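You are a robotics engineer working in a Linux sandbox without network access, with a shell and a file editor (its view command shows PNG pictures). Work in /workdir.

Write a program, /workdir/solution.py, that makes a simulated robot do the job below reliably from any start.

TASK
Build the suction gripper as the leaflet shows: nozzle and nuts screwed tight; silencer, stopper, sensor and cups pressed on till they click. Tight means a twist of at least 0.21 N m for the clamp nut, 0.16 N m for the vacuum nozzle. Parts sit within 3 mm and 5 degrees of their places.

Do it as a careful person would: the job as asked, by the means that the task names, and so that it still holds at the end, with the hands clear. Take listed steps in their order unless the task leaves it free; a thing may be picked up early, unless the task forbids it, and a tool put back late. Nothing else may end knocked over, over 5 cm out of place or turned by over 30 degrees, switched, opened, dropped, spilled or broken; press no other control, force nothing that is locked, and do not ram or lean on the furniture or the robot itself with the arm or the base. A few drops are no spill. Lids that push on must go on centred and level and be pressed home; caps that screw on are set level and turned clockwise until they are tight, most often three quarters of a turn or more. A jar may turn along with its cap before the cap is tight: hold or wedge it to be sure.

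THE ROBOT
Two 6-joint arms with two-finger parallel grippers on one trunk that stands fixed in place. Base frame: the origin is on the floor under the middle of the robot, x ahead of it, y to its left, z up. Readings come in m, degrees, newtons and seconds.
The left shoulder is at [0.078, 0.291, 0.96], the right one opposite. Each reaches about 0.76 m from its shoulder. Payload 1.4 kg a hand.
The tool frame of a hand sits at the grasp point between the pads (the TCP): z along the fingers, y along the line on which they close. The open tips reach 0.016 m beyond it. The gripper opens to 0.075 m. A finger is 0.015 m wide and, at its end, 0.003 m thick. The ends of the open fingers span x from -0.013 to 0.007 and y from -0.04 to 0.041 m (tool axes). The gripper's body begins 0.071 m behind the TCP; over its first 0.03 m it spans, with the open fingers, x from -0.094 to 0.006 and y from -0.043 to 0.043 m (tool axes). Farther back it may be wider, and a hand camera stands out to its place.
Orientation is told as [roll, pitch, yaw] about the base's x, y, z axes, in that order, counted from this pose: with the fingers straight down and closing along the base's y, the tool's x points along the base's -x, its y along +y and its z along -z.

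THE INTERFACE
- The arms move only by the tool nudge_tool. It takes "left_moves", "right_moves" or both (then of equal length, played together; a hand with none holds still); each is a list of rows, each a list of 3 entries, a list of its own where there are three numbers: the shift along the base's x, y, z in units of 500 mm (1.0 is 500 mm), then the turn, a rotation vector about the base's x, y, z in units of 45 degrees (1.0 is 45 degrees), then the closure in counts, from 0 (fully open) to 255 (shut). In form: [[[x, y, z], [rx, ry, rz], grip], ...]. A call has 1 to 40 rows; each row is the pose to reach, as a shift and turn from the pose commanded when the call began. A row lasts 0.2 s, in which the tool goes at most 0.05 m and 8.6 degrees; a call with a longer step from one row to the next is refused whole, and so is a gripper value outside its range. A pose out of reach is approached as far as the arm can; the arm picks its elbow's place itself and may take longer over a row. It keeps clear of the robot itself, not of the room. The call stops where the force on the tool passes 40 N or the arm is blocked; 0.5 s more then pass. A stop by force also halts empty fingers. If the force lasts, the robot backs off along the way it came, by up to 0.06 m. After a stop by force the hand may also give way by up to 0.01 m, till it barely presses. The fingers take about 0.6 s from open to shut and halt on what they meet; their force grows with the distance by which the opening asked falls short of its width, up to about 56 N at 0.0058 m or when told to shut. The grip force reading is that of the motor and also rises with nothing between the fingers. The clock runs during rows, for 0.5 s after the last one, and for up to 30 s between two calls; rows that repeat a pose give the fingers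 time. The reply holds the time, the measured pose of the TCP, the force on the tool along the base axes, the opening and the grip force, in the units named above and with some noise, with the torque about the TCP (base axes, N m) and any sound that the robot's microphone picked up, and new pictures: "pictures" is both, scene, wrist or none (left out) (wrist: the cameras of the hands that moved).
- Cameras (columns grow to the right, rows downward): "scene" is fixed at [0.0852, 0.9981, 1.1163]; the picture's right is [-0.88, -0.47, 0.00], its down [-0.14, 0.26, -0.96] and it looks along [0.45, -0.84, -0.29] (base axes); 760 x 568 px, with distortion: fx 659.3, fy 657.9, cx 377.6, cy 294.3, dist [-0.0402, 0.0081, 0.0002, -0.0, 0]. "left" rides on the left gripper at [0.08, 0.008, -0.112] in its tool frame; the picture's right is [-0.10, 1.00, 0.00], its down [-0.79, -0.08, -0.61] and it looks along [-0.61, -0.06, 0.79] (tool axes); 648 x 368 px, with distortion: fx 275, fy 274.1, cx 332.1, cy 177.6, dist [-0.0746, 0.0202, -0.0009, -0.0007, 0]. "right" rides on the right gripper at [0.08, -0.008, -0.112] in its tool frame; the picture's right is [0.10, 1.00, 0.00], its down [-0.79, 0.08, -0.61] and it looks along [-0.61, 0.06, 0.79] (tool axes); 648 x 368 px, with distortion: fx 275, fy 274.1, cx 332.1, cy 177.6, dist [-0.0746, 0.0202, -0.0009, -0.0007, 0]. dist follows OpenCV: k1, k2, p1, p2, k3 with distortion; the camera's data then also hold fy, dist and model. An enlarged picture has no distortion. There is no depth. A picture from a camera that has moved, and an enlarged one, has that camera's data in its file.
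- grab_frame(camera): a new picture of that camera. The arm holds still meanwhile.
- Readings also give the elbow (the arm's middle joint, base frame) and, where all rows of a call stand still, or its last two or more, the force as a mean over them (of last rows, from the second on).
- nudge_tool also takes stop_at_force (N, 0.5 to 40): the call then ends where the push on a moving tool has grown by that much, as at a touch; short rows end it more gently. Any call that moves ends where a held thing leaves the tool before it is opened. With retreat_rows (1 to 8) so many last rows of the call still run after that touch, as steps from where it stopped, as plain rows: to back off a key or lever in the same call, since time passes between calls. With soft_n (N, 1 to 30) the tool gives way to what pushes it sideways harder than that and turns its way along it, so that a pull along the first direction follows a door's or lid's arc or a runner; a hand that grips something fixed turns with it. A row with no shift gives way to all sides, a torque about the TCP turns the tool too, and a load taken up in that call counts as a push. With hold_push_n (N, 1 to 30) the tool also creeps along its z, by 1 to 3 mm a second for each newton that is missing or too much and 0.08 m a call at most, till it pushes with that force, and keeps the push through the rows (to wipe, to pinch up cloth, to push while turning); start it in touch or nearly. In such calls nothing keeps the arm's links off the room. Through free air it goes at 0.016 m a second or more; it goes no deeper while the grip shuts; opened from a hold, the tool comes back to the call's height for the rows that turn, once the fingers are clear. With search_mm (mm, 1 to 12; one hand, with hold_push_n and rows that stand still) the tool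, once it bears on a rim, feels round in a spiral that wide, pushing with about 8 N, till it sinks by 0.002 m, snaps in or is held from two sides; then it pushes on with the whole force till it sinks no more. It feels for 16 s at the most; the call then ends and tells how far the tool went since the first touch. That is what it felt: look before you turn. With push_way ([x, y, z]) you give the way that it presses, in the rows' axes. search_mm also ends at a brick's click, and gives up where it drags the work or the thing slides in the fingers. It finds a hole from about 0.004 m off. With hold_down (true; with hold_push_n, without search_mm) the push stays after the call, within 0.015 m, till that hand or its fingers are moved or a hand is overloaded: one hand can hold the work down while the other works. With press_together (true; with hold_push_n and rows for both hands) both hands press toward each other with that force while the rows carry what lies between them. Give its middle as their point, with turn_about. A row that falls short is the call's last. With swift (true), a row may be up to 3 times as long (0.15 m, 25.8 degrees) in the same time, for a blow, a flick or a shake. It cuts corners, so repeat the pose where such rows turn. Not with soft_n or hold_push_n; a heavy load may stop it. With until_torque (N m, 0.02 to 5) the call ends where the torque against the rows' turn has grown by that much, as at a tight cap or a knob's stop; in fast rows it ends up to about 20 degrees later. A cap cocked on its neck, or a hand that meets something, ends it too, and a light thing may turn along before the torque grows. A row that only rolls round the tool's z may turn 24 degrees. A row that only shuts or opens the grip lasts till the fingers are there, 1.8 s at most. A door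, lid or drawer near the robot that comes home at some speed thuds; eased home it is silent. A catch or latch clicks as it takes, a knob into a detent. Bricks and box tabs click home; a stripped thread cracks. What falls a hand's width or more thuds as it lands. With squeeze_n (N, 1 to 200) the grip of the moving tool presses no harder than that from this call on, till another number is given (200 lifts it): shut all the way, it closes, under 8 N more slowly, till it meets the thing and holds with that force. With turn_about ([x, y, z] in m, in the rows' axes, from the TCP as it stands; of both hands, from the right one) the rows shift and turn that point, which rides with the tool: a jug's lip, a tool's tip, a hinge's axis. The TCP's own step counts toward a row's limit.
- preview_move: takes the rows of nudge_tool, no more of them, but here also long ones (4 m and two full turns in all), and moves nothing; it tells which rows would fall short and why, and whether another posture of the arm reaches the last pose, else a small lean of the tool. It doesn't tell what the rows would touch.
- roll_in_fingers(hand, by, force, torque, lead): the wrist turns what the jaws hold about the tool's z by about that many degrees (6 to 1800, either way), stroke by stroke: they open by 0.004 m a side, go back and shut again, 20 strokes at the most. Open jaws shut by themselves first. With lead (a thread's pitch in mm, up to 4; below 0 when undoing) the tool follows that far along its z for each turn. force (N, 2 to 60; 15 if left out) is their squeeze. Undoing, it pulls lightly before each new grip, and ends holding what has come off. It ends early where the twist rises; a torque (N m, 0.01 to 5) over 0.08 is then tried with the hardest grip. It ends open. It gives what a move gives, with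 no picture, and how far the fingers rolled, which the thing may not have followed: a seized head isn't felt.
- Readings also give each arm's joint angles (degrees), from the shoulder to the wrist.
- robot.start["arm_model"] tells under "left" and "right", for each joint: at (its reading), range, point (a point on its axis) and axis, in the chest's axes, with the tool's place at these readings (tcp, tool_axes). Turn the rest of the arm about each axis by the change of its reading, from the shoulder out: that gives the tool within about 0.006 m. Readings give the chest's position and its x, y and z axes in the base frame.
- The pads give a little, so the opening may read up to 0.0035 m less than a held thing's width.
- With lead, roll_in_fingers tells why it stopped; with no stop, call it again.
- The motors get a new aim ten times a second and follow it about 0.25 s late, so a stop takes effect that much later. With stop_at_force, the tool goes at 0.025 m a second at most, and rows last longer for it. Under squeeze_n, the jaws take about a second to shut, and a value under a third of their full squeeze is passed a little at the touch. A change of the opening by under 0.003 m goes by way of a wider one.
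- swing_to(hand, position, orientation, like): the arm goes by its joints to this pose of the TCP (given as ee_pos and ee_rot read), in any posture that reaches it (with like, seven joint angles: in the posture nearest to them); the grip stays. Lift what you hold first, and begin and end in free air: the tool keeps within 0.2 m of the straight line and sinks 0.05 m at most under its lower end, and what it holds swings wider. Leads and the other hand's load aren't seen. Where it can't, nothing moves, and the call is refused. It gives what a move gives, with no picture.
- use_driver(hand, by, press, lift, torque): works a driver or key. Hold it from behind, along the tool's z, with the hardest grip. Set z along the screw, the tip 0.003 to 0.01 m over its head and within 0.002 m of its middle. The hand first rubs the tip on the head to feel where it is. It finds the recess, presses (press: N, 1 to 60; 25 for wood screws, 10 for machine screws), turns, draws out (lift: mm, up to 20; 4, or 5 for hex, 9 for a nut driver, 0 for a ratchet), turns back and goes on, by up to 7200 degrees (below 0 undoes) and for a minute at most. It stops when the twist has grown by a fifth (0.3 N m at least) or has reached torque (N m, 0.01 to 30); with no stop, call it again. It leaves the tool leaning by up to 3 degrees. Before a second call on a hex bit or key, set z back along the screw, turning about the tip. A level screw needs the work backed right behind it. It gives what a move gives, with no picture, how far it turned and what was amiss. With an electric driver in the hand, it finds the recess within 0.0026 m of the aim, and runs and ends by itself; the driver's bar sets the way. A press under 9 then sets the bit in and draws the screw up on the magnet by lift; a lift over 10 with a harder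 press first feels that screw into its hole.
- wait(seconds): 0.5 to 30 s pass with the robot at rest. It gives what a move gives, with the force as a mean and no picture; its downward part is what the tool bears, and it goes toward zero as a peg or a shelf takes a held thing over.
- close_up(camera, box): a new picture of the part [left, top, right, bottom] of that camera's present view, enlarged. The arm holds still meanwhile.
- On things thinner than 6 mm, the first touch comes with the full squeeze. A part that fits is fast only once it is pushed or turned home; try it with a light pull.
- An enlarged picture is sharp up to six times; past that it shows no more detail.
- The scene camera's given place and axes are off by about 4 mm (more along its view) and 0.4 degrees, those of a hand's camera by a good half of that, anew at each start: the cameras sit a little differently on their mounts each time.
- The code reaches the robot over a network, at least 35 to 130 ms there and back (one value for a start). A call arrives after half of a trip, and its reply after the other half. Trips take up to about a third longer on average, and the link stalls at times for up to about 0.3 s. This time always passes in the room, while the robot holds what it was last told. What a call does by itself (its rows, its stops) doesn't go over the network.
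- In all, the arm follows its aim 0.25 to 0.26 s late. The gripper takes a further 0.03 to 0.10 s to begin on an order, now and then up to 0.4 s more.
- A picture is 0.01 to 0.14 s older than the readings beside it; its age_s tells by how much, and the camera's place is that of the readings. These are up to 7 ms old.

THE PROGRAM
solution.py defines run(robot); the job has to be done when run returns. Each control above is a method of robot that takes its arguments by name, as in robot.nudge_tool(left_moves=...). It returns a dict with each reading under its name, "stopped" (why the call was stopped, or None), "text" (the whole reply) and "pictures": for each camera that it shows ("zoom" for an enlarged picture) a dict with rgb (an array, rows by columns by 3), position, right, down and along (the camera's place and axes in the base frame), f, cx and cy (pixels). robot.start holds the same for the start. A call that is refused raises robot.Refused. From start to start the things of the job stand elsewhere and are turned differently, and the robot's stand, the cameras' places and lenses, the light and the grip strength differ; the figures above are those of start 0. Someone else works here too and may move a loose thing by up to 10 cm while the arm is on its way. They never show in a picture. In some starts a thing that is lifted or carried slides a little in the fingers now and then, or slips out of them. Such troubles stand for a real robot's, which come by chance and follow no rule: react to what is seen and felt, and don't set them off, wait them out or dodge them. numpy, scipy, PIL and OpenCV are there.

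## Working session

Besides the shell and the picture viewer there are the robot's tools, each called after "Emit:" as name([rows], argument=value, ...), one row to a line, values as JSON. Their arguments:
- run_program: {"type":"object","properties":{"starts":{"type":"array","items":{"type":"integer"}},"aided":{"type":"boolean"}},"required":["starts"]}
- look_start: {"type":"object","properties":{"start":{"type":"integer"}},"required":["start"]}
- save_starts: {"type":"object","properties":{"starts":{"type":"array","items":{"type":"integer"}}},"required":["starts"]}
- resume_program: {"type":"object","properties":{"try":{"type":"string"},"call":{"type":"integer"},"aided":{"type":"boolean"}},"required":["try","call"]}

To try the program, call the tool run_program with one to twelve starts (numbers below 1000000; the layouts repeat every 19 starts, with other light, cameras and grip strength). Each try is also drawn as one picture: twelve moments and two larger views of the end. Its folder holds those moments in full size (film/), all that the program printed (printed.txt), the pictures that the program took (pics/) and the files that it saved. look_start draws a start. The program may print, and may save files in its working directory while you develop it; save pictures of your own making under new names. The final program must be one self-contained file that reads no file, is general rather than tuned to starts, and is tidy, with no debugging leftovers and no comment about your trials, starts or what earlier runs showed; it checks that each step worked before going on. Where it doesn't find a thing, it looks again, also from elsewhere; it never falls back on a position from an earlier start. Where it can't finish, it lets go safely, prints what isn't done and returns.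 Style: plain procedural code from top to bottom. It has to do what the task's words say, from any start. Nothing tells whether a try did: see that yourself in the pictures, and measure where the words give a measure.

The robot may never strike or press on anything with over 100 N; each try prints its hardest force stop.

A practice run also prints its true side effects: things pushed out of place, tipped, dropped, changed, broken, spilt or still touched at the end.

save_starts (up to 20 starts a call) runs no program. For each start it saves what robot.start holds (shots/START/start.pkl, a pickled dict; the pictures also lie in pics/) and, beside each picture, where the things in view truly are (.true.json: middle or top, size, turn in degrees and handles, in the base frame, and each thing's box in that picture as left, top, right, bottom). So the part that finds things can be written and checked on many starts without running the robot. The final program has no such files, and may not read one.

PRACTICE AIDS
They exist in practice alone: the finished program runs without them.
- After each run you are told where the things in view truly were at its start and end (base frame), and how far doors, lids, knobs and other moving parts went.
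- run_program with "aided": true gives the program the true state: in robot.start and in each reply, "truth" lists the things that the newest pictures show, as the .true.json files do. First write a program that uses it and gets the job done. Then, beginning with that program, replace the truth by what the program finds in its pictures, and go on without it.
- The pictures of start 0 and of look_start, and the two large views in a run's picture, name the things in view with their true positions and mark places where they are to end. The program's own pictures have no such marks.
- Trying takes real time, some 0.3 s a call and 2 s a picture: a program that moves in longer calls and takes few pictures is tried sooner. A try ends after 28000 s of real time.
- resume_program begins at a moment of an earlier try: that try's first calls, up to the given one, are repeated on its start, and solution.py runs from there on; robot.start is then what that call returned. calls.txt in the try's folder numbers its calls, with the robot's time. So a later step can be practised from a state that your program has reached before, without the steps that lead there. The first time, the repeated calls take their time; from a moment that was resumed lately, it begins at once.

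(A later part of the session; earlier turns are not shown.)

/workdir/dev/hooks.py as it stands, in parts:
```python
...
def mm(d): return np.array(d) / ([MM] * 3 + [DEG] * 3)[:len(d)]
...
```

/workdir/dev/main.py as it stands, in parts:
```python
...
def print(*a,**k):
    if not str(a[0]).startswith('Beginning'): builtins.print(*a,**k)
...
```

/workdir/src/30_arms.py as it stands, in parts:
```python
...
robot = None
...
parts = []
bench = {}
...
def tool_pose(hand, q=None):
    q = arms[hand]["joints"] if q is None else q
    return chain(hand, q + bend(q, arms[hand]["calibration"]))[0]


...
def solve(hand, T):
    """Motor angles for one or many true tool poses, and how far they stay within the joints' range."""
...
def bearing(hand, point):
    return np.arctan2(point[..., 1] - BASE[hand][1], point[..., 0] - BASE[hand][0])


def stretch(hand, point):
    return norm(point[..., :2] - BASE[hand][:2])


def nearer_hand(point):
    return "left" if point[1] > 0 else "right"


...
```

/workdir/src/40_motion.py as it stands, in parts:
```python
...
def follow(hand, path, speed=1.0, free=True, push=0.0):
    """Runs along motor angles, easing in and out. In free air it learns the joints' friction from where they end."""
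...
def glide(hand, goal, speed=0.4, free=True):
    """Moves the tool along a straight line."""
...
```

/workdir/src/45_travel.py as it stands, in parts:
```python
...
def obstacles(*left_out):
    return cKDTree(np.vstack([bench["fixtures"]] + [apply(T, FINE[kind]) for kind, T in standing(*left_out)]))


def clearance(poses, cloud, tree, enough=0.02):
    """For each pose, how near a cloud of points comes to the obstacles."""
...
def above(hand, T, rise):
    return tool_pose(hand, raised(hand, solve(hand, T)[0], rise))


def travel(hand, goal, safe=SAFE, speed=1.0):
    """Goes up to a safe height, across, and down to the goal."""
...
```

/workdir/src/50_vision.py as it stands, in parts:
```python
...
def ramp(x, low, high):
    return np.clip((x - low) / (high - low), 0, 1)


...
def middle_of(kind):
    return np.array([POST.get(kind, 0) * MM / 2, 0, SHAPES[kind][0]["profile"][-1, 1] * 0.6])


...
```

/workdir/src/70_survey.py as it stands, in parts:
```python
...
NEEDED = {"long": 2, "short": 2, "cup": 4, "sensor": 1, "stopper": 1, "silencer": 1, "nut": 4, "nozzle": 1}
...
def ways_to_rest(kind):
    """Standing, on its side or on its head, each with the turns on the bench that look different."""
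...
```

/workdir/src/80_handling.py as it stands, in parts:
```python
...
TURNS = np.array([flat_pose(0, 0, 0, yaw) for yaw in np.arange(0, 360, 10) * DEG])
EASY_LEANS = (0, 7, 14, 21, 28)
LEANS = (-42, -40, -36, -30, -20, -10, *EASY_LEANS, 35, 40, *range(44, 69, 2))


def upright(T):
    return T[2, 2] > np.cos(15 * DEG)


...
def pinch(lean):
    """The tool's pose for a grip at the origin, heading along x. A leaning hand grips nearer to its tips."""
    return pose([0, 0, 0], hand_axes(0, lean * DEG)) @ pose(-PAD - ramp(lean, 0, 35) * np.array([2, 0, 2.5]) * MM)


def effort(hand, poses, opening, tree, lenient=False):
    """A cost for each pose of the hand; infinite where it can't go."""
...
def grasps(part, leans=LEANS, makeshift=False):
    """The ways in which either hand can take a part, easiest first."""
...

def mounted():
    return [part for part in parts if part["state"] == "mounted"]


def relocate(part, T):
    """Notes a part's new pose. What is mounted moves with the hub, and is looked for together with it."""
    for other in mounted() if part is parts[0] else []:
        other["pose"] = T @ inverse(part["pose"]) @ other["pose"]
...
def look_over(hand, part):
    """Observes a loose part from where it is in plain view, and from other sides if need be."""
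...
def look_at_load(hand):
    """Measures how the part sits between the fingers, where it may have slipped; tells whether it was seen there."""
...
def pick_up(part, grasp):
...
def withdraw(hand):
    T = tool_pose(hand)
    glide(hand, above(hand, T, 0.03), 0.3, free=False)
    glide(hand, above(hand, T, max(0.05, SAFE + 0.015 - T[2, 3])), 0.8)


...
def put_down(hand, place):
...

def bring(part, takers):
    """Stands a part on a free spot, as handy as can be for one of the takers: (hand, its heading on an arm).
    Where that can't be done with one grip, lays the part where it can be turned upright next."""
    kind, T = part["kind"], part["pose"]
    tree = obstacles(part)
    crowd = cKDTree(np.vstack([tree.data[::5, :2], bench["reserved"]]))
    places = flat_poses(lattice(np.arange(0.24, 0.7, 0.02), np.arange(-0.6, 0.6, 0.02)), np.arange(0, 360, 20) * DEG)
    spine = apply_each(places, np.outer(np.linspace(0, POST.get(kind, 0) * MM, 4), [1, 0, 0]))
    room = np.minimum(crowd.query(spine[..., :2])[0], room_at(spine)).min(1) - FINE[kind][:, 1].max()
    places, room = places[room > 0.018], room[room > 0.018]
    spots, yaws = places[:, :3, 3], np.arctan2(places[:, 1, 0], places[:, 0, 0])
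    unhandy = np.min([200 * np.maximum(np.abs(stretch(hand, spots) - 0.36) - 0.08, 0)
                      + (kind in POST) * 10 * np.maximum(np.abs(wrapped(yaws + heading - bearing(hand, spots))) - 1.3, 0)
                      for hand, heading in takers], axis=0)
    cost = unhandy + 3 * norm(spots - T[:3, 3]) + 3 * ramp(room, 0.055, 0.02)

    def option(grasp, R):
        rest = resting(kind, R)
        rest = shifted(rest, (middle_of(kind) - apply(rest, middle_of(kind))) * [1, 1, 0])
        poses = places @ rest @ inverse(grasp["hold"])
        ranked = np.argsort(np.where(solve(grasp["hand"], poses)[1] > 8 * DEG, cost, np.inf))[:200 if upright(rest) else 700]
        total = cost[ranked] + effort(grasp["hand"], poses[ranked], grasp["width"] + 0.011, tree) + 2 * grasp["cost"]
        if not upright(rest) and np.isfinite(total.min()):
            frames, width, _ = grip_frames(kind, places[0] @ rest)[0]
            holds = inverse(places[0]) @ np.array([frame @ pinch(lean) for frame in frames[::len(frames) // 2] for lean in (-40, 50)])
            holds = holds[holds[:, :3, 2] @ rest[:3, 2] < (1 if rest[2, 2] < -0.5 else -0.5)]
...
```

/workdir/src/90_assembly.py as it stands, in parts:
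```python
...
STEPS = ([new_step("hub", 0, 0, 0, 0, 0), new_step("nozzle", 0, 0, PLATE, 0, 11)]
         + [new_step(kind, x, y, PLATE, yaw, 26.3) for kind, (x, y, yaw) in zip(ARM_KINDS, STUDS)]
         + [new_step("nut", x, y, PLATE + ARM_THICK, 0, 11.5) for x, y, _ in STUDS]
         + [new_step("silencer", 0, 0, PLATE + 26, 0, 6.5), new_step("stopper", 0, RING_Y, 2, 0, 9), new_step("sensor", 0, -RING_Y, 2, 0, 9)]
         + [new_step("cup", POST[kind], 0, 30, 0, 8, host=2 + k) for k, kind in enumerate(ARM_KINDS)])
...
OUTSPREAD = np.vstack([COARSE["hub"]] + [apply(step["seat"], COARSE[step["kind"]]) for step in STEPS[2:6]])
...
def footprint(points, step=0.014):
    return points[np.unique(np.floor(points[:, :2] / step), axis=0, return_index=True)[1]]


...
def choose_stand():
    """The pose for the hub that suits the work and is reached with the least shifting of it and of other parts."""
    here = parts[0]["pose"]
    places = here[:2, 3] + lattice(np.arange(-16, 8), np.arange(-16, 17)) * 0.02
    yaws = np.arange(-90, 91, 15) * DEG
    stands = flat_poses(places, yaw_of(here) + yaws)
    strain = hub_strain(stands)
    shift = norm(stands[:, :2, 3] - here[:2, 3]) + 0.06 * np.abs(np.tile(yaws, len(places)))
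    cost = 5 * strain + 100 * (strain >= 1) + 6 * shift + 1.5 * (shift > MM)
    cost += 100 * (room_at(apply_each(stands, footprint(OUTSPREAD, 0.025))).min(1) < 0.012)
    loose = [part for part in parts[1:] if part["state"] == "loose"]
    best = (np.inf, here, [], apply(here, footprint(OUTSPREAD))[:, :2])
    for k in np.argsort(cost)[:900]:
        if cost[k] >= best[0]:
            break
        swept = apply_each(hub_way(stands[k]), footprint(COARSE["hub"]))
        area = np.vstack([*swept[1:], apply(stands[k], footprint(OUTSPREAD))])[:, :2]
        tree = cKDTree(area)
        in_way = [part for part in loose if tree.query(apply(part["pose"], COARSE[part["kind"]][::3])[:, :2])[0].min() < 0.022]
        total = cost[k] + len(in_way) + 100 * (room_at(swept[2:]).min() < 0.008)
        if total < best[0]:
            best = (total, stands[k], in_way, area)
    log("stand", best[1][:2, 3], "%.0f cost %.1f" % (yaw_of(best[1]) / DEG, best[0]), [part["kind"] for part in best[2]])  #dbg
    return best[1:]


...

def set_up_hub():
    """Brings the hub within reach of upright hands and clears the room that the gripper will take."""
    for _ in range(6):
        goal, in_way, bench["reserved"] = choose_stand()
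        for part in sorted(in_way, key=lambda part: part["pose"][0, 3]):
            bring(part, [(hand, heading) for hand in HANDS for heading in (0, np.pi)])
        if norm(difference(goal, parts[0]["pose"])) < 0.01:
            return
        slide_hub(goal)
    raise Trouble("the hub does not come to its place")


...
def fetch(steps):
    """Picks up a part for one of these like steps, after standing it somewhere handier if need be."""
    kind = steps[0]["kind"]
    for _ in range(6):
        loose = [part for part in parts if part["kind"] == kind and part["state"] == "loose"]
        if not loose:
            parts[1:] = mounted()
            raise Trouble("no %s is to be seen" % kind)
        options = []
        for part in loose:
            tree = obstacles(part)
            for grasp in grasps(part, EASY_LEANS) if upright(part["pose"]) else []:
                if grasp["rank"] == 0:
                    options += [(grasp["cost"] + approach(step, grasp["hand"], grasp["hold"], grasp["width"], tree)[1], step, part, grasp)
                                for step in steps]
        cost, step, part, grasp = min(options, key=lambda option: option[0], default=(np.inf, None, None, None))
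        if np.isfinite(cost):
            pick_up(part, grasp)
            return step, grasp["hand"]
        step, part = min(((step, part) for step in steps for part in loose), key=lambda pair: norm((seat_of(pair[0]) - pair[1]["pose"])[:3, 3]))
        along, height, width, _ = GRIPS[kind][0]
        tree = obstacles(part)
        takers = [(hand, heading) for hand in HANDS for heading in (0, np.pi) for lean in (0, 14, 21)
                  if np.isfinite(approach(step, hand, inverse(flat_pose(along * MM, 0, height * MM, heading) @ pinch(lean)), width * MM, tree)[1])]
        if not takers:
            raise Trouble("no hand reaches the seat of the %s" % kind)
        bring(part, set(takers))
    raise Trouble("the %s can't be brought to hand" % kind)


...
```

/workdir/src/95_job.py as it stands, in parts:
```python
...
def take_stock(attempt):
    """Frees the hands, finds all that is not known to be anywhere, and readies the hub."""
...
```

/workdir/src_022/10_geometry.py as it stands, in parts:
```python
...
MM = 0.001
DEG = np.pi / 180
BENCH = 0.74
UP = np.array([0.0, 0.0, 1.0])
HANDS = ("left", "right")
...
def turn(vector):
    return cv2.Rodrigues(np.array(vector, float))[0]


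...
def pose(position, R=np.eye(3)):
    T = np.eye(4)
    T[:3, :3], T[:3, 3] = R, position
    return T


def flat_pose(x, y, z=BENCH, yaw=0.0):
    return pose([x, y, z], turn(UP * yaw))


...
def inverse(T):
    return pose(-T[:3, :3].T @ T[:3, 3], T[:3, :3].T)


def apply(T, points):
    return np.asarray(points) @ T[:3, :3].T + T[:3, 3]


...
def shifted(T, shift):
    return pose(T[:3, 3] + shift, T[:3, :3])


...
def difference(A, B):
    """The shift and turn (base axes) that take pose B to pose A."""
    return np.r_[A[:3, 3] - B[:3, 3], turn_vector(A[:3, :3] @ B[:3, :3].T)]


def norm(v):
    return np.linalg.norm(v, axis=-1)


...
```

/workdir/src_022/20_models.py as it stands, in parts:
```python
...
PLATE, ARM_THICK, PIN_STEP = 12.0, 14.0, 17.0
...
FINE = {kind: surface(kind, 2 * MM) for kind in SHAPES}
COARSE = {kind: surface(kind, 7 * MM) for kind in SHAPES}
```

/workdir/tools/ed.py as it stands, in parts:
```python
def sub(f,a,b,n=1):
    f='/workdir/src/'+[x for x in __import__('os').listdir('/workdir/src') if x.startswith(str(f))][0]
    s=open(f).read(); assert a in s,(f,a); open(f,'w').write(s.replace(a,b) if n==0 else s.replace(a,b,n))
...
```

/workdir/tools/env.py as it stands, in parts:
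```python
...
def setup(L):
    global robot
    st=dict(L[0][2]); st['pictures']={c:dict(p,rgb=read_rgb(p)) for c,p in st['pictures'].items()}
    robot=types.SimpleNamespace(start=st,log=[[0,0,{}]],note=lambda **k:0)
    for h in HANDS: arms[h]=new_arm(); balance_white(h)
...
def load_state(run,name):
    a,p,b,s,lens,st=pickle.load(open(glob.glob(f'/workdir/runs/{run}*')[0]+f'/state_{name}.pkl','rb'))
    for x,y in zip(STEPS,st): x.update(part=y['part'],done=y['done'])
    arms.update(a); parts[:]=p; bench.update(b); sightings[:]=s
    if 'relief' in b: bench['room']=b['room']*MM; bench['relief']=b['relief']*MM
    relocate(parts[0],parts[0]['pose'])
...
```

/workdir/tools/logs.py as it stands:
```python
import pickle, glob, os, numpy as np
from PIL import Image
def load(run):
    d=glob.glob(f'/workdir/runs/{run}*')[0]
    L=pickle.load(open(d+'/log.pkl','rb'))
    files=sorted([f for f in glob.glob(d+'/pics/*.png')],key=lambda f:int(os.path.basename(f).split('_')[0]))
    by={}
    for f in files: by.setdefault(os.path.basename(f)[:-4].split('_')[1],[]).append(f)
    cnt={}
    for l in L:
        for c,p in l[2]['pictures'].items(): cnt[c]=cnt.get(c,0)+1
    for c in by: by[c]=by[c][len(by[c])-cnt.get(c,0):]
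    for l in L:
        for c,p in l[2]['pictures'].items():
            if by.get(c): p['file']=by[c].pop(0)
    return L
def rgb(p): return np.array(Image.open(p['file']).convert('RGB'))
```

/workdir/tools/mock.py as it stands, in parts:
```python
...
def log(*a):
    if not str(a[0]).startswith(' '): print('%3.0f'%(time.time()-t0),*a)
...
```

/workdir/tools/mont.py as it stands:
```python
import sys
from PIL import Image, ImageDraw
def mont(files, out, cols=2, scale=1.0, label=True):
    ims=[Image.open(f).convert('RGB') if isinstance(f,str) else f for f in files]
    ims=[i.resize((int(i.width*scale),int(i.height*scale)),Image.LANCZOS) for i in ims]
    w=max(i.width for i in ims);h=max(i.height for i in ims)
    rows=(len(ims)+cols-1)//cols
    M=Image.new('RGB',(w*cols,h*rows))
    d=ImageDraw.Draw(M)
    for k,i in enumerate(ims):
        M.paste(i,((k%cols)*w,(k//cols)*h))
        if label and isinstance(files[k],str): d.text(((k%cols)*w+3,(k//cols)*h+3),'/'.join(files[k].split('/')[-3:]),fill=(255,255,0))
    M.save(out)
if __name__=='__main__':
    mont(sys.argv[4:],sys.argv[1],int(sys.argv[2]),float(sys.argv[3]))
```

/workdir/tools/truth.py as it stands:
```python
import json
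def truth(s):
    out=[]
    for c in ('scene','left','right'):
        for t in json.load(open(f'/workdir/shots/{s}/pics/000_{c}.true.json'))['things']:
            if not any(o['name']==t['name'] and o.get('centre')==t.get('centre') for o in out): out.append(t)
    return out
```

```bash
cd /workdir && cat tools/ed.py && python3 - <<'E'
exec(open('tools/ed.py').read())
sub('80','''def bring(part, takers):
    """Stands a part on a free spot, as handy as can be for one of the takers: (hand, its heading on an arm).
    Where that can't be done with one grip, lays the part where it can be turned upright next."""''','''def bring(part, takers=ANY_TAKER, next_grasp=None):
    """Stands a part on a free spot, as handy as can be for one of the takers: (hand, its heading on an arm).
    Where that can't be done with one grip, lays the part where it can be turned upright next."""''')
sub('80','''    cost = unhandy + 3 * norm(spots - T[:3, 3]) + 3 * ramp(room, 0.055, 0.02)
''','''    cost = unhandy + 3 * norm(spots - T[:3, 3]) + 3 * ramp(room, 0.055, 0.02)
    if next_grasp:
        cost += 3 * np.minimum(effort(next_grasp["hand"], places @ inverse(next_grasp["hold"]), next_grasp["opening"], tree), 20)
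''')
sub('80','''LEANS = (-42,''','''ANY_TAKER = [(hand, heading) for hand in HANDS for heading in (0, np.pi)]
LEANS = (-42,''')
s=open('src/80_handling.py').read()
s=s.replace('''EASY_LEANS = (0, 7, 14, 21, 28)
ANY_TAKER = [(hand, heading) for hand in HANDS for heading in (0, np.pi)]
LEANS = (-42, -40, -36, -30, -20, -10, *EASY_LEANS, 35, 40, *range(44, 69, 2))
''','''EASY_LEANS = (0, 7, 14, 21, 28)
LEANS = (-42, -40, -36, -30, -20, -10, *EASY_LEANS, 35, 40, *range(44, 69, 2))
ANY_TAKER = [(hand, heading) for hand in HANDS for heading in (0, np.pi)]
''')
s=s.replace('''def mounted():
    return [part for part in parts if part["state"] == "mounted"]
''','''def mounted():
    return [part for part in parts if part["state"] == "mounted"]


def loose(*kinds):
    return [part for part in parts if part["state"] == "loose" and part["kind"] in (kinds or NEEDED)]
''')
s+='''

def raking_stroke(hand, part, hold):
    """Motor angles with which a long arm, hanging from the outstretched hand, draws a part in as far as there is room; and the part's shift."""
    T, tree = part["pose"], obstacles(part)
    middle = apply(T, middle_of(part["kind"]))
    line = flat_pose(*middle[:2], BENCH + 6 * MM, bearing(hand, middle))
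    points, slants = apply(inverse(line) @ T, FINE[part["kind"]]), np.arange(25) * DEG
    touching = np.array([line @ pose([(points @ [1, 0, np.tan(slant)]).max(), 0, 0], turn([0, -np.pi / 2 - slant, 0]))
                         @ pose([12.75 * MM, 0, -ARM_THICK * MM]) @ inverse(hold) for slant in slants])
    path, shift = [], np.zeros(3)
    for pull in np.arange(-0.016, stretch(hand, middle) - 0.63, 0.004):
        moved = pose(-pull * line[:3, 0])
        cost = effort(hand, pose(-8 * MM * UP) @ moved @ touching, 0.026, tree) + 12 * slants
        if np.isinf(cost.min()) or (pull > 0.02 and clearance(moved[None] @ T, COARSE[part["kind"]], tree, 0.04)[0] < 0.03):
            break
        path.append(solve(hand, moved @ touching[cost.argmin()])[0])
        shift = moved[:3, 3] * (pull > 0)
    return path, shift


def rake_in(part):
    """Draws a part that the fingers can't reach nearer, if a long arm is still at hand for that."""
    hand = nearer_hand(part["pose"][:3, 3])
    grasp = dict(hand=hand, hold=inverse(pose([0.09, 0, 9.5 * MM]) @ pinch(-32)), opening=0.042, width=0.0255, cost=0)
    rakes = [rake for rake in loose("long") if rake is not part]
    if not rakes or not raking_stroke(hand, part, grasp["hold"])[1].any():
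        return
    rake = min(rakes, key=lambda rake: stretch(hand, rake["pose"][:3, 3]))
    for attempt in range(4):
        if upright(rake["pose"]) and effort(hand, rake["pose"] @ inverse(grasp["hold"]), grasp["opening"], obstacles(rake)) < 4 + 2 * attempt:
            break
        bring(rake, [(hand, 0)], grasp)
    else:
        return
    look_over(hand, part)
    pick_up(rake, grasp)
    withdraw(hand)
    look_at_load(hand)
    path, shift = raking_stroke(hand, part, rake["in hand"])
    log("rake", part["kind"], part["pose"][:3, 3], shift, np.array(path)[[0, -1]] / DEG if path else "")  #dbg
    if shift.any():
        travel(hand, above(hand, tool_pose(hand, path[0]), 0.04))
        glide(hand, tool_pose(hand, path[0]), 0.25, free=False)
        log("  rake down", mm(difference(tool_pose(hand), tool_pose(hand, path[0])))); robot.grab_frame(camera="scene")  #dbg
        part["pose"] = shifted(part["pose"], shift)
        follow(hand, path, 0.2, free=False)
        log("  rake end", mm(difference(tool_pose(hand), tool_pose(hand, path[-1])))); robot.grab_frame(camera="scene")  #dbg
        follow(hand, path[:-6:-1], 0.3, free=False)
    put_down(hand, rake["pose"])
    look_over(hand, part)


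def gather_far_parts():
    for part in loose():
        if min(stretch(hand, apply(part["pose"], middle_of(part["kind"]))) for hand in HANDS) > 0.68:
            if not any(grasp["cost"] < 11 for grasp in grasps(part)):
                rake_in(part)
            bring(part)
'''
open('src/80_handling.py','w').write(s)
sub('90','''    loose = [part for part in parts[1:] if part["state"] == "loose"]
''','')
sub('90','[part for part in loose if tree','[part for part in loose() if tree')
sub('90','bring(part, [(hand, heading) for hand in HANDS for heading in (0, np.pi)])','bring(part)')
sub('90','''        loose = [part for part in parts if part["kind"] == kind and part["state"] == "loose"]
        if not loose:''','''        if not loose(kind):''')
sub('90','        for part in loose:\n','        for part in loose(kind):\n')
sub('90','for part in loose), key','for part in loose(kind)), key')
sub('95','''    set_up_hub()
''','''    set_up_hub()
    gather_far_parts()
''')
E
cat > dev/far.py <<'E'
def set_up_hub(): bench['reserved']=apply(parts[0]['pose'],footprint(OUTSPREAD))[:,:2]
def build():
    for k in range(4):
        try:
            take_stock(k); break
        except Trouble as t: log('TROUBLE',t)
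    for s in STEPS: s['done']=True
E
PRE="exec(open('dev/far.py').read()); missing=lambda k:0" python3 tools/mock.py 025_start50 survey; PRE="exec(open('dev/far.py').read()); missing=lambda k:0" python3 tools/mock.py 025_start32 survey; cat tools/build.py; cat dev/hooks.py | head -70
```

```text
def sub(f,a,b,n=1):
    f='/workdir/src/'+[x for x in __import__('os').listdir('/workdir/src') if x.startswith(str(f))][0]
    s=open(f).read(); assert a in s,(f,a); open(f,'w').write(s.replace(a,b) if n==0 else s.replace(a,b,n))
def func(f,name,new):
    """replace a top-level function"""
    import re
    f='/workdir/src/'+[x for x in __import__('os').listdir('/workdir/src') if x.startswith(str(f))][0]
    s=open(f).read(); i=s.index('\ndef %s('%name)+1; m=re.search(r'\n\n\n\S',s[i:]); j=i+m.start()+1 if m else len(s)
    open(f,'w').write(s[:i]+new.strip('\n')+'\n'+s[j:] if new else s[:i-2]+s[j:])
  9 bring long to [ 0.36 -0.22] yaw -60 tilt 0 cost 16.6
  9 pick long [0.33 0.61 0.74] {'hand': 'left', 'lean': 35, 'rank': 0} 5.3
 10 pick long [ 0.36 -0.22  0.74] {'hand': 'right', 'lean': None, 'rank': None} 0.0
 10 rake cup [ 0.75 -0.05  0.74] [-0.06 -0.02 -0.  ] [[ 16.68  75.93  46.44 -15.3    0.29  -2.71]
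 [ 16.68  64.09  52.85   9.24   0.29  -2.71]]
  2 bring long to [0.46 0.48] yaw -120 tilt 0 cost 15.6
  2 pick long [0.77 0.41 0.74] {'hand': 'left', 'lean': 44, 'rank': 2} 7.0
 11 bring long to [ 0.4 -0.2] yaw 120 tilt 0 cost 29.8
 11 pick long [0.38 0.22 0.74] {'hand': 'left', 'lean': -36, 'rank': 2} 6.9
 11 pick long [ 0.4  -0.2   0.74] {'hand': 'right', 'lean': None, 'rank': None} 0.0
 12 rake nozzle [ 0.8  -0.34  0.74] [-0.08  0.   -0.  ] [[ -2.49  76.17  45.39 -18.27  -2.55  -3.32]
 [ -2.49  60.29  59.73   2.41  -2.55  -3.32]]
# build.py final | build.py [dev files] [state.pkl] [stop=NAME]
import sys, glob, base64, zlib
src=''.join(open(f).read() for f in sorted(glob.glob('/workdir/src/*.py')))
A=sys.argv[1:]
if A==['final']:
    out=''.join(l for l in src.splitlines(True) if not l.rstrip().endswith('#dbg'))
else:
    st=[f for f in A if f.endswith('.pkl')]; stop=[f[5:] for f in A if f.startswith('stop=')]
    out=src+'\n'+''.join(open('/workdir/'+f).read() for f in ['dev/rec.py','dev/hooks.py','dev/main.py']+[f for f in A if f.endswith('.py')])
    out+='\nSTOP=%r\nSTATE=%r\n'%(stop[0] if stop else None,base64.b64encode(zlib.compress(open(st[0],'rb').read())) if st else None)
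open('/workdir/solution.py','w').write(out); compile(out,'solution.py','exec')
np.set_printoptions(precision=2, suppress=True, linewidth=200)
def show(picture, kind, T, quality, others=()):
    robot.log[picture['call']][2].setdefault('fits', []).append(dict(kind=kind, T=T, quality=quality, others=list(others), shape=[(p['kind'],inverse(parts[0]['pose'])@p['pose']) for p in mounted()],
        **{k: picture[k] for k in ('hand', 'joints', 'tool', 'opening', 'pose', 'f', 'centre')}, tint=arms[picture['hand']]['tint']))
def mm(d): return np.array(d) / ([MM] * 3 + [DEG] * 3)[:len(d)]
def log(*a):
    r=[l[2] for l in robot.log[-6:] if 't' in l[2]]
    with open('trace.txt','a') as f: print(len(robot.log)-1,'%.0fs'%(r[-1]['t'] if r else 0),*a,file=f)Traceback (most recent call last):
  File "/workdir/tools/mock.py", line 32, in <module>
    build(); print(open_steps()); map_image().save('/tmp/m.png')
    ~~~~~^^
  File "<string>", line 5, in build
  File "/workdir/src/95_job.py", line 63, in take_stock
    gather_far_parts()
    ~~~~~~~~~~~~~~~~^^
  File "/workdir/src/80_handling.py", line 353, in gather_far_parts
    rake_in(part)
    ~~~~~~~^^^^^^
  File "/workdir/src/80_handling.py", line 340, in rake_in
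    log("  rake down", mm(difference(tool_pose(hand), tool_pose(hand, path[0])))); robot.grab_frame(camera="scene")  #dbg
                                                                                   ^^^^^^^^^^^^^^^^
AttributeError: 'types.SimpleNamespace' object has no attribute 'grab_frame'
Traceback (most recent call last):
  File "/workdir/tools/mock.py", line 32, in <module>
    build(); print(open_steps()); map_image().save('/tmp/m.png')
    ~~~~~^^
  File "<string>", line 5, in build
  File "/workdir/src/95_job.py", line 63, in take_stock
    gather_far_parts()
    ~~~~~~~~~~~~~~~~^^
  File "/workdir/src/80_handling.py", line 353, in gather_far_parts
    rake_in(part)
    ~~~~~~~^^^^^^
  File "/workdir/src/80_handling.py", line 340, in rake_in
    log("  rake down", mm(difference(tool_pose(hand), tool_pose(hand, path[0])))); robot.grab_frame(camera="scene")  #dbg
                                                                                   ^^^^^^^^^^^^^^^^
AttributeError: 'types.SimpleNamespace' object has no attribute 'grab_frame'
```

```bash
cd /workdir && sed -i 's/note=lambda \*\*k:0)/note=lambda **k:0,grab_frame=lambda **k:0)/' tools/env.py && for r in 50 32; do PRE="exec(open('dev/far.py').read()); missing=lambda k:0" python3 tools/mock.py 025_start$r survey 2>&1 | tail -3; done; python3 tools/build.py dev/far.py
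```

```text
 12 bring cup to [ 0.5 -0.3] yaw -20 tilt 0 cost 12.3
 12 pick cup [ 0.69 -0.08  0.74] {'hand': 'right', 'lean': 48, 'rank': 0} 5.4
[]
 18 bring nozzle to [ 0.44 -0.52] yaw -20 tilt 0 cost 12.4
 18 pick nozzle [ 0.72 -0.33  0.74] {'hand': 'right', 'lean': 46, 'rank': 0} 5.4
[]
```

Emit:
run_program(starts=[69,70,88,89])

```text
start 69: the program ran to its end; ended at 449 s after 195 calls; force stops 0; side effects: none; picture: runs/026_start69/film.png
truly, at the start (base frame, m): hub plate middle [0.515, 0.256, 0.759], turned -90.0 degrees; long arm middle [0.622, 0.561, 0.76], turned -10.0 degrees; long arm middle [0.402, 0.574, 0.76], turned -28.0 degrees; short arm middle [0.454, 0.487, 0.76], turned -173.0 degrees; short arm middle [0.63, 0.321, 0.76], turned 84.0 degrees; clamp nut middle [0.327, 0.408, 0.747], turned -106.0 degrees; suction cup middle [0.658, 0.217, 0.753], turned -166.0 degrees; clamp nut middle [0.514, 0.438, 0.747], turned -98.0 degrees; suction cup middle [0.743, -0.09, 0.753], turned -75.0 degrees; clamp nut middle [0.392, 0.199, 0.747], turned -78.0 degrees; suction cup middle [0.49, -0.184, 0.753], turned 14.0 degrees; clamp nut middle [0.394, 0.304, 0.747], turned 2.0 degrees; suction cup middle [0.598, -0.254, 0.753], turned 163.0 degrees; vacuum nozzle middle [0.348, -0.136, 0.757], turned -47.0 degrees; silencer middle [0.429, -0.164, 0.752], turned 172.0 degrees; sheet sensor middle [0.319, 0.101, 0.769], turned 121.0 degrees
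truly, at the end (base frame, m): hub plate middle [0.515, 0.256, 0.759], turned -90.0 degrees; long arm middle [0.622, 0.561, 0.76], turned -10.0 degrees; long arm middle [0.366, -0.272, 0.76], turned -64.0 degrees; short arm middle [0.454, 0.487, 0.76], turned -173.0 degrees; short arm middle [0.63, 0.321, 0.76], turned 84.0 degrees; clamp nut middle [0.327, 0.408, 0.747], turned -106.0 degrees; suction cup middle [0.658, 0.217, 0.753], turned -166.0 degrees; clamp nut middle [0.514, 0.438, 0.747], turned -98.0 degrees; suction cup middle [0.481, -0.319, 0.753], turned -101.0 degrees; clamp nut middle [0.392, 0.199, 0.747], turned -78.0 degrees; suction cup middle [0.49, -0.184, 0.753], turned 14.0 degrees; clamp nut middle [0.394, 0.304, 0.747], turned 2.0 degrees; suction cup middle [0.598, -0.254, 0.753], turned 163.0 degrees; vacuum nozzle middle [0.348, -0.136, 0.757], turned -47.0 degrees; silencer middle [0.429, -0.164, 0.752], turned 172.0 degrees; sheet sensor middle [0.319, 0.101, 0.769], turned 121.0 degrees
The suction gripper is built.
troubles 1

start 70: the program ran to its end; ended at 439 s after 201 calls; force stops 0; side effects: none; picture: runs/026_start70/film.png
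truly, at the start (base frame, m): hub plate middle [0.615, 0.083, 0.759], turned -99.0 degrees; long arm middle [0.737, 0.369, 0.76], turned -136.0 degrees; long arm middle [0.424, 0.212, 0.76], turned 0.0 degrees; short arm middle [0.61, 0.328, 0.76], turned -58.0 degrees; short arm middle [0.384, 0.044, 0.76], turned 70.0 degrees; clamp nut middle [0.48, 0.071, 0.747], turned 111.0 degrees; suction cup middle [0.417, -0.131, 0.753], turned 58.0 degrees; clamp nut middle [0.412, 0.304, 0.747], turned -126.0 degrees; suction cup middle [0.428, -0.428, 0.753], turned -179.0 degrees; clamp nut middle [0.455, 0.124, 0.747], turned 106.0 degrees; suction cup middle [0.476, -0.347, 0.755], turned 175.0 degrees; clamp nut middle [0.545, -0.234, 0.747], turned 1.0 degrees; suction cup middle [0.383, -0.262, 0.753], turned 165.0 degrees; vacuum nozzle middle [0.803, -0.344, 0.757], turned 101.0 degrees; silencer middle [0.564, -0.372, 0.752], turned 79.0 degrees; sheet sensor middle [0.572, -0.172, 0.769], turned -76.0 degrees
truly, at the end (base frame, m): hub plate middle [0.615, 0.083, 0.759], turned -99.0 degrees; long arm middle [0.437, 0.432, 0.76], turned -122.0 degrees; long arm middle [0.373, -0.164, 0.76], turned 120.0 degrees; short arm middle [0.61, 0.328, 0.76], turned -58.0 degrees; short arm middle [0.384, 0.044, 0.76], turned 70.0 degrees; clamp nut middle [0.48, 0.071, 0.747], turned 111.0 degrees; suction cup middle [0.417, -0.131, 0.753], turned 58.0 degrees; clamp nut middle [0.412, 0.304, 0.747], turned -126.0 degrees; suction cup middle [0.428, -0.428, 0.753], turned -179.0 degrees; clamp nut middle [0.455, 0.124, 0.747], turned 106.0 degrees; suction cup middle [0.476, -0.347, 0.755], turned 175.0 degrees; clamp nut middle [0.545, -0.234, 0.747], turned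 1.0 degrees; suction cup middle [0.383, -0.262, 0.753], turned 165.0 degrees; vacuum nozzle middle [0.437, -0.521, 0.757], turned 81.0 degrees; silencer middle [0.564, -0.372, 0.752], turned 79.0 degrees; sheet sensor middle [0.572, -0.172, 0.769], turned -76.0 degrees
The suction gripper is built.
troubles 0

start 88: the program ran to its end; ended at 434 s after 189 calls; force stops 0; side effects: none; picture: runs/026_start88/film.png
truly, at the start (base frame, m): hub plate middle [0.515, 0.256, 0.759], turned -90.0 degrees; long arm middle [0.622, 0.561, 0.76], turned -10.0 degrees; long arm middle [0.402, 0.574, 0.76], turned -28.0 degrees; short arm middle [0.454, 0.487, 0.76], turned -173.0 degrees; short arm middle [0.63, 0.321, 0.76], turned 84.0 degrees; clamp nut middle [0.327, 0.408, 0.747], turned -106.0 degrees; suction cup middle [0.658, 0.217, 0.753], turned -166.0 degrees; clamp nut middle [0.514, 0.438, 0.747], turned -98.0 degrees; suction cup middle [0.743, -0.09, 0.753], turned -75.0 degrees; clamp nut middle [0.392, 0.199, 0.747], turned -78.0 degrees; suction cup middle [0.49, -0.184, 0.753], turned 14.0 degrees; clamp nut middle [0.394, 0.304, 0.747], turned 2.0 degrees; suction cup middle [0.598, -0.254, 0.753], turned 163.0 degrees; vacuum nozzle middle [0.348, -0.136, 0.757], turned -47.0 degrees; silencer middle [0.429, -0.164, 0.752], turned 172.0 degrees; sheet sensor middle [0.319, 0.101, 0.769], turned 121.0 degrees
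truly, at the end (base frame, m): hub plate middle [0.515, 0.256, 0.759], turned -90.0 degrees; long arm middle [0.622, 0.561, 0.76], turned -10.0 degrees; long arm middle [0.368, -0.277, 0.76], turned -63.0 degrees; short arm middle [0.454, 0.487, 0.76], turned -173.0 degrees; short arm middle [0.63, 0.321, 0.76], turned 84.0 degrees; clamp nut middle [0.327, 0.408, 0.747], turned -106.0 degrees; suction cup middle [0.658, 0.217, 0.753], turned -166.0 degrees; clamp nut middle [0.514, 0.438, 0.747], turned -98.0 degrees; suction cup middle [0.678, -0.113, 0.754], turned -67.0 degrees; clamp nut middle [0.392, 0.199, 0.747], turned -78.0 degrees; suction cup middle [0.49, -0.184, 0.753], turned 14.0 degrees; clamp nut middle [0.394, 0.304, 0.747], turned 2.0 degrees; suction cup middle [0.598, -0.254, 0.753], turned 163.0 degrees; vacuum nozzle middle [0.348, -0.136, 0.757], turned -47.0 degrees; silencer middle [0.429, -0.164, 0.752], turned 172.0 degrees; sheet sensor middle [0.319, 0.101, 0.769], turned 121.0 degrees
The suction gripper is built.
troubles 2

start 89: the program ran to its end; ended at 452 s after 210 calls; force stops 0; side effects: none; picture: runs/026_start89/film.png
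truly, at the start (base frame, m): hub plate middle [0.615, 0.083, 0.759], turned -99.0 degrees; long arm middle [0.737, 0.369, 0.76], turned -136.0 degrees; long arm middle [0.424, 0.212, 0.76], turned 0.0 degrees; short arm middle [0.61, 0.328, 0.76], turned -58.0 degrees; short arm middle [0.384, 0.044, 0.76], turned 70.0 degrees; clamp nut middle [0.48, 0.071, 0.747], turned 111.0 degrees; suction cup middle [0.417, -0.131, 0.753], turned 58.0 degrees; clamp nut middle [0.412, 0.304, 0.747], turned -126.0 degrees; suction cup middle [0.428, -0.428, 0.753], turned -179.0 degrees; clamp nut middle [0.455, 0.124, 0.747], turned 106.0 degrees; suction cup middle [0.476, -0.347, 0.755], turned 175.0 degrees; clamp nut middle [0.545, -0.234, 0.747], turned 1.0 degrees; suction cup middle [0.383, -0.262, 0.753], turned 165.0 degrees; vacuum nozzle middle [0.803, -0.344, 0.757], turned 101.0 degrees; silencer middle [0.564, -0.372, 0.752], turned 79.0 degrees; sheet sensor middle [0.572, -0.172, 0.769], turned -76.0 degrees
truly, at the end (base frame, m): hub plate middle [0.615, 0.083, 0.759], turned -99.0 degrees; long arm middle [0.436, 0.433, 0.76], turned -122.0 degrees; long arm middle [0.374, -0.161, 0.76], turned 120.0 degrees; short arm middle [0.61, 0.328, 0.76], turned -58.0 degrees; short arm middle [0.384, 0.044, 0.76], turned 70.0 degrees; clamp nut middle [0.48, 0.071, 0.747], turned 111.0 degrees; suction cup middle [0.417, -0.131, 0.753], turned 58.0 degrees; clamp nut middle [0.412, 0.304, 0.747], turned -126.0 degrees; suction cup middle [0.428, -0.428, 0.753], turned -179.0 degrees; clamp nut middle [0.455, 0.124, 0.747], turned 106.0 degrees; suction cup middle [0.476, -0.347, 0.755], turned 175.0 degrees; clamp nut middle [0.545, -0.234, 0.747], turned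 1.0 degrees; suction cup middle [0.383, -0.262, 0.753], turned 165.0 degrees; vacuum nozzle middle [0.435, -0.521, 0.757], turned 82.0 degrees; silencer middle [0.564, -0.372, 0.752], turned 79.0 degrees; sheet sensor middle [0.572, -0.172, 0.769], turned -76.0 degrees
The suction gripper is built.
troubles 0
```

```bash
cd /workdir && for s in 69 88; do echo == $s; cut -c1-150 runs/026_start$s/trace.txt | sed -n '/checkpoint survey/,$p' | grep -v "seen\|patches"; done; grep -h -A1 "rake" runs/026_start70/trace.txt runs/026_start89/trace.txt | cut -c1-130; ls runs/026_start88/pics | grep scene
```

```text
== 69
116 281s == checkpoint survey
116 281s bring long to [ 0.36 -0.22] yaw -60 tilt 0 cost 16.6
116 281s pick long [0.33 0.61 0.74] {'hand': 'left', 'lean': 35, 'rank': 0} 5.3
126 308s   width 24.8 [ 0.08  0.42  1.13  0.15 -0.33  0.22]
129 317s   in hand 0.75 [-0.07 -0.03 -0.23  0.05 -0.18 -0.12]
141 342s pick long [ 0.36 -0.23  0.74] {'hand': 'right', 'lean': None, 'rank': None} 0.0
144 348s TROUBLE the long lies differently than planned
146 354s pick long [ 0.36 -0.22  0.74] {'hand': 'right', 'lean': None, 'rank': None} 0.0
153 368s   width 25.4 [ 0.31 -0.27 -0.18  0.13 -0.16 -0.11]
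156 372s   in hand 0.78 [-0.4  -0.24 -0.86 -0.24  1.08 -0.02]
156 372s rake cup [ 0.75 -0.06  0.74] [-0.06 -0.02 -0.  ] [[ 16.63  75.59  46.15 -13.8    0.38  -2.57]
 [ 16.63  63.61  54.72   6.76   0.38  -2.58]]
159 382s   rake down [-3.57  0.17 -9.52 -0.63  1.66  0.31]
162 389s   rake end [-2.54 -0.54 -9.31 -0.76  1.42  0.35]
167 399s   in hand 0.79 [-0.02 -0.13 -0.28 -0.05 -0.31 -0.13]
176 416s bring cup to [ 0.5 -0.3] yaw -20 tilt 0 cost 11.9
176 416s pick cup [ 0.68 -0.08  0.74] {'hand': 'right', 'lean': 46, 'rank': 0} 5.2
185 430s   width 38.3 [ 0.88 -0.21  0.76  0.37 -0.47  0.02]
187 434s   in hand 0.90 [-0.16  0.01  0.18  0.24  0.2  -0.24]
195 448s end []
== 88
110 263s == checkpoint survey
110 263s bring long to [ 0.36 -0.22] yaw -60 tilt 0 cost 16.6
110 263s pick long [0.33 0.61 0.74] {'hand': 'left', 'lean': 35, 'rank': 0} 5.3
120 290s   width 25.3 [ 0.28  0.47 -0.25 -0.09  0.1  -0.03]
123 299s   in hand 0.77 [-0.83  0.15  0.08  0.18 -0.06  0.72]
135 324s pick long [ 0.36 -0.23  0.74] {'hand': 'right', 'lean': None, 'rank': None} 0.0
138 330s TROUBLE the long lies differently than planned
140 336s pick long [ 0.36 -0.22  0.74] {'hand': 'right', 'lean': None, 'rank': None} 0.0
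151 355s   width 25.3 [ 0.48 -1.01  0.93  0.22  0.17 -0.32]
154 359s   in hand 0.75 [-1.19 -0.2  -0.55 -0.01 -0.59  0.34]
154 359s rake cup [ 0.75 -0.06  0.74] [-0.06 -0.02 -0.  ] [[ 16.6   74.98  46.49 -12.67   0.6   -2.11]
 [ 16.6   64.77  50.82  11.35   0.6   -2.1 ]]
157 369s   rake down [-2.53  0.17 -6.48 -0.3   1.47  0.16]
160 376s   rake end [-3.03 -1.01 -9.27 -0.54  1.2   0.17]
165 386s   in hand 0.79 [-0.06 -0.15 -0.15  0.08 -0.48  0.13]
179 412s TROUBLE the cup is no longer where it was
188 428s   try cup [ 0.68 -0.09  0.76] 0.90 tilt 63
189 434s end []
162 360s rake nozzle [ 0.8  -0.34  0.74] [-0.08  0.   -0.  ] [[ -2.49  76.03  45.49 -17.86  -2.23  -3.02]
 [ -2.49  61.91  57.29   2.61  -2.23  -3.03]]
165 370s   rake down [-4.23 -1.22 -9.84  0.19  1.82 -0.02]
168 378s   rake end [-3.32 -0.18 -8.69  0.21  1.09  0.07]
173 388s   in hand 0.79 [ 0.5  -0.08 -0.3  -0.11  1.53 -0.53]
--
171 372s rake nozzle [ 0.8  -0.34  0.74] [-0.08  0.   -0.  ] [[ -2.51  75.38  46.16 -17.26  -2.34  -2.33]
 [ -2.51  64.08  50.82   9.54  -2.34  -2.34]]
174 382s   rake down [-2.76 -2.01 -8.96 -0.06  1.25 -0.2 ]
177 390s   rake end [-1.56 -1.24 -9.13  0.03  1.   -0.04]
182 400s   in hand 0.79 [ 0.21 -0.83 -0.31  0.07  0.51 -0.83]
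000_scene.json
000_scene.png
193_scene.json
193_scene.png
196_scene.json
196_scene.png
```

```bash
cd /workdir && python3 - <<'E'
exec(open('tools/ed.py').read())
sub('80','BENCH + 6 * MM, bearing','BENCH + 0.01, bearing')
sub('80','np.arange(-0.016, stretch(hand, middle) - 0.63, 0.004)','np.arange(-0.018, 0.1, 0.004)')
sub('80','pose(-8 * MM * UP) @ moved','pose(-0.012 * UP) @ moved')
sub('80','''        bring(rake, [(hand, 0)], grasp)
''','''        bring(rake, [(hand, 0)], grasp)
        if stretch(hand, rake["pose"][:3, 3]) < 0.6:
            look_over(hand, rake)
''')
sub('80','for hand in HANDS) > 0.68:','for hand in HANDS) > (0.68 if upright(part["pose"]) else 0.6):')
sub('80','; robot.grab_frame(camera="scene")','',0)
E
cat > /tmp/r.py <<'E'
exec(open('/workdir/tools/env.py').read())
L=load_log('026_start88'); setup(L); load_state('026_start88','survey')
p=max(loose('cup'),key=lambda p:p['pose'][0,3])
hold=inverse(pose([0.09, 0, 9.5 * MM]) @ pinch(-32))
print(raking_stroke('right',p,hold)[1])
for xy in ((.68,-.09),(.65,-.1)):
  out=[]
  for R in ways_to_rest('cup')[2][::3]:
    p['pose']=shifted(R,np.r_[xy,BENCH]-apply(R,middle_of('cup'))*[1,1,0])
    g=grasps(p); m=grasps(p,makeshift=True)
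    out.append('%.0f/%.0f'%(g[0]['cost'] if g else 99, m[0]['cost'] if m else 99))
  print(xy,out)
E
python3 /tmp/r.py
```

```text
[-0.06 -0.02 -0.  ]
(0.68, -0.09) ['5/5', '5/5', '99/8', '99/7', '99/7', '13/8', '5/5', '5/5', '99/8', '99/7', '99/7', '99/8']
(0.65, -0.1) ['5/5', '9/8', '99/14', '99/9', '99/12', '99/12', '9/9', '99/14', '99/13', '99/9', '99/13', '99/9']
```

```bash
cd /workdir && python3 - <<'E'
exec(open('tools/ed.py').read())
sub('80','for grasp in grasps(part)):\n                rake_in','for grasp in grasps(part, makeshift=True)):\n                rake_in')
sub('80','''    path, shift = [], np.zeros(3)
''','''    path, shift, gap = [], np.zeros(3), clearance(T[None], COARSE[part["kind"]], tree, 0.032)
''')
sub('80','(pull > 0.02 and clearance(moved[None] @ T, COARSE[part["kind"]], tree, 0.04)[0] < 0.03)','(pull > 0 and clearance(moved[None] @ T, COARSE[part["kind"]], tree, 0.032) < gap - 2 * MM)')
E
for r in 50 32; do PRE="exec(open('dev/far.py').read()); missing=lambda k:0" python3 tools/mock.py 025_start$r survey 2>&1 | grep -A3 rake; done; python3 tools/build.py; cp -r src src_027
```

```text
 10 rake cup [ 0.75 -0.05  0.74] [-0.07 -0.02 -0.  ] [[ 16.68  75.66  46.05 -14.64   0.29  -2.71]
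 [ 16.68  63.13  53.82   9.25   0.29  -2.71]]
 12 bring cup to [ 0.5 -0.3] yaw -20 tilt 0 cost 11.9
 12 pick cup [ 0.69 -0.08  0.74] {'hand': 'right', 'lean': 46, 'rank': 0} 5.2
 12 rake nozzle [ 0.8  -0.34  0.74] [-0.08  0.   -0.  ] [[ -2.49  75.9   44.98 -17.6   -2.55  -3.32]
 [ -2.49  60.53  58.31   3.59  -2.55  -3.32]]
 16 bring nozzle to [ 0.44 -0.52] yaw -20 tilt 0 cost 12.3
 16 pick nozzle [ 0.72 -0.33  0.74] {'hand': 'right', 'lean': 46, 'rank': 0} 5.3
```

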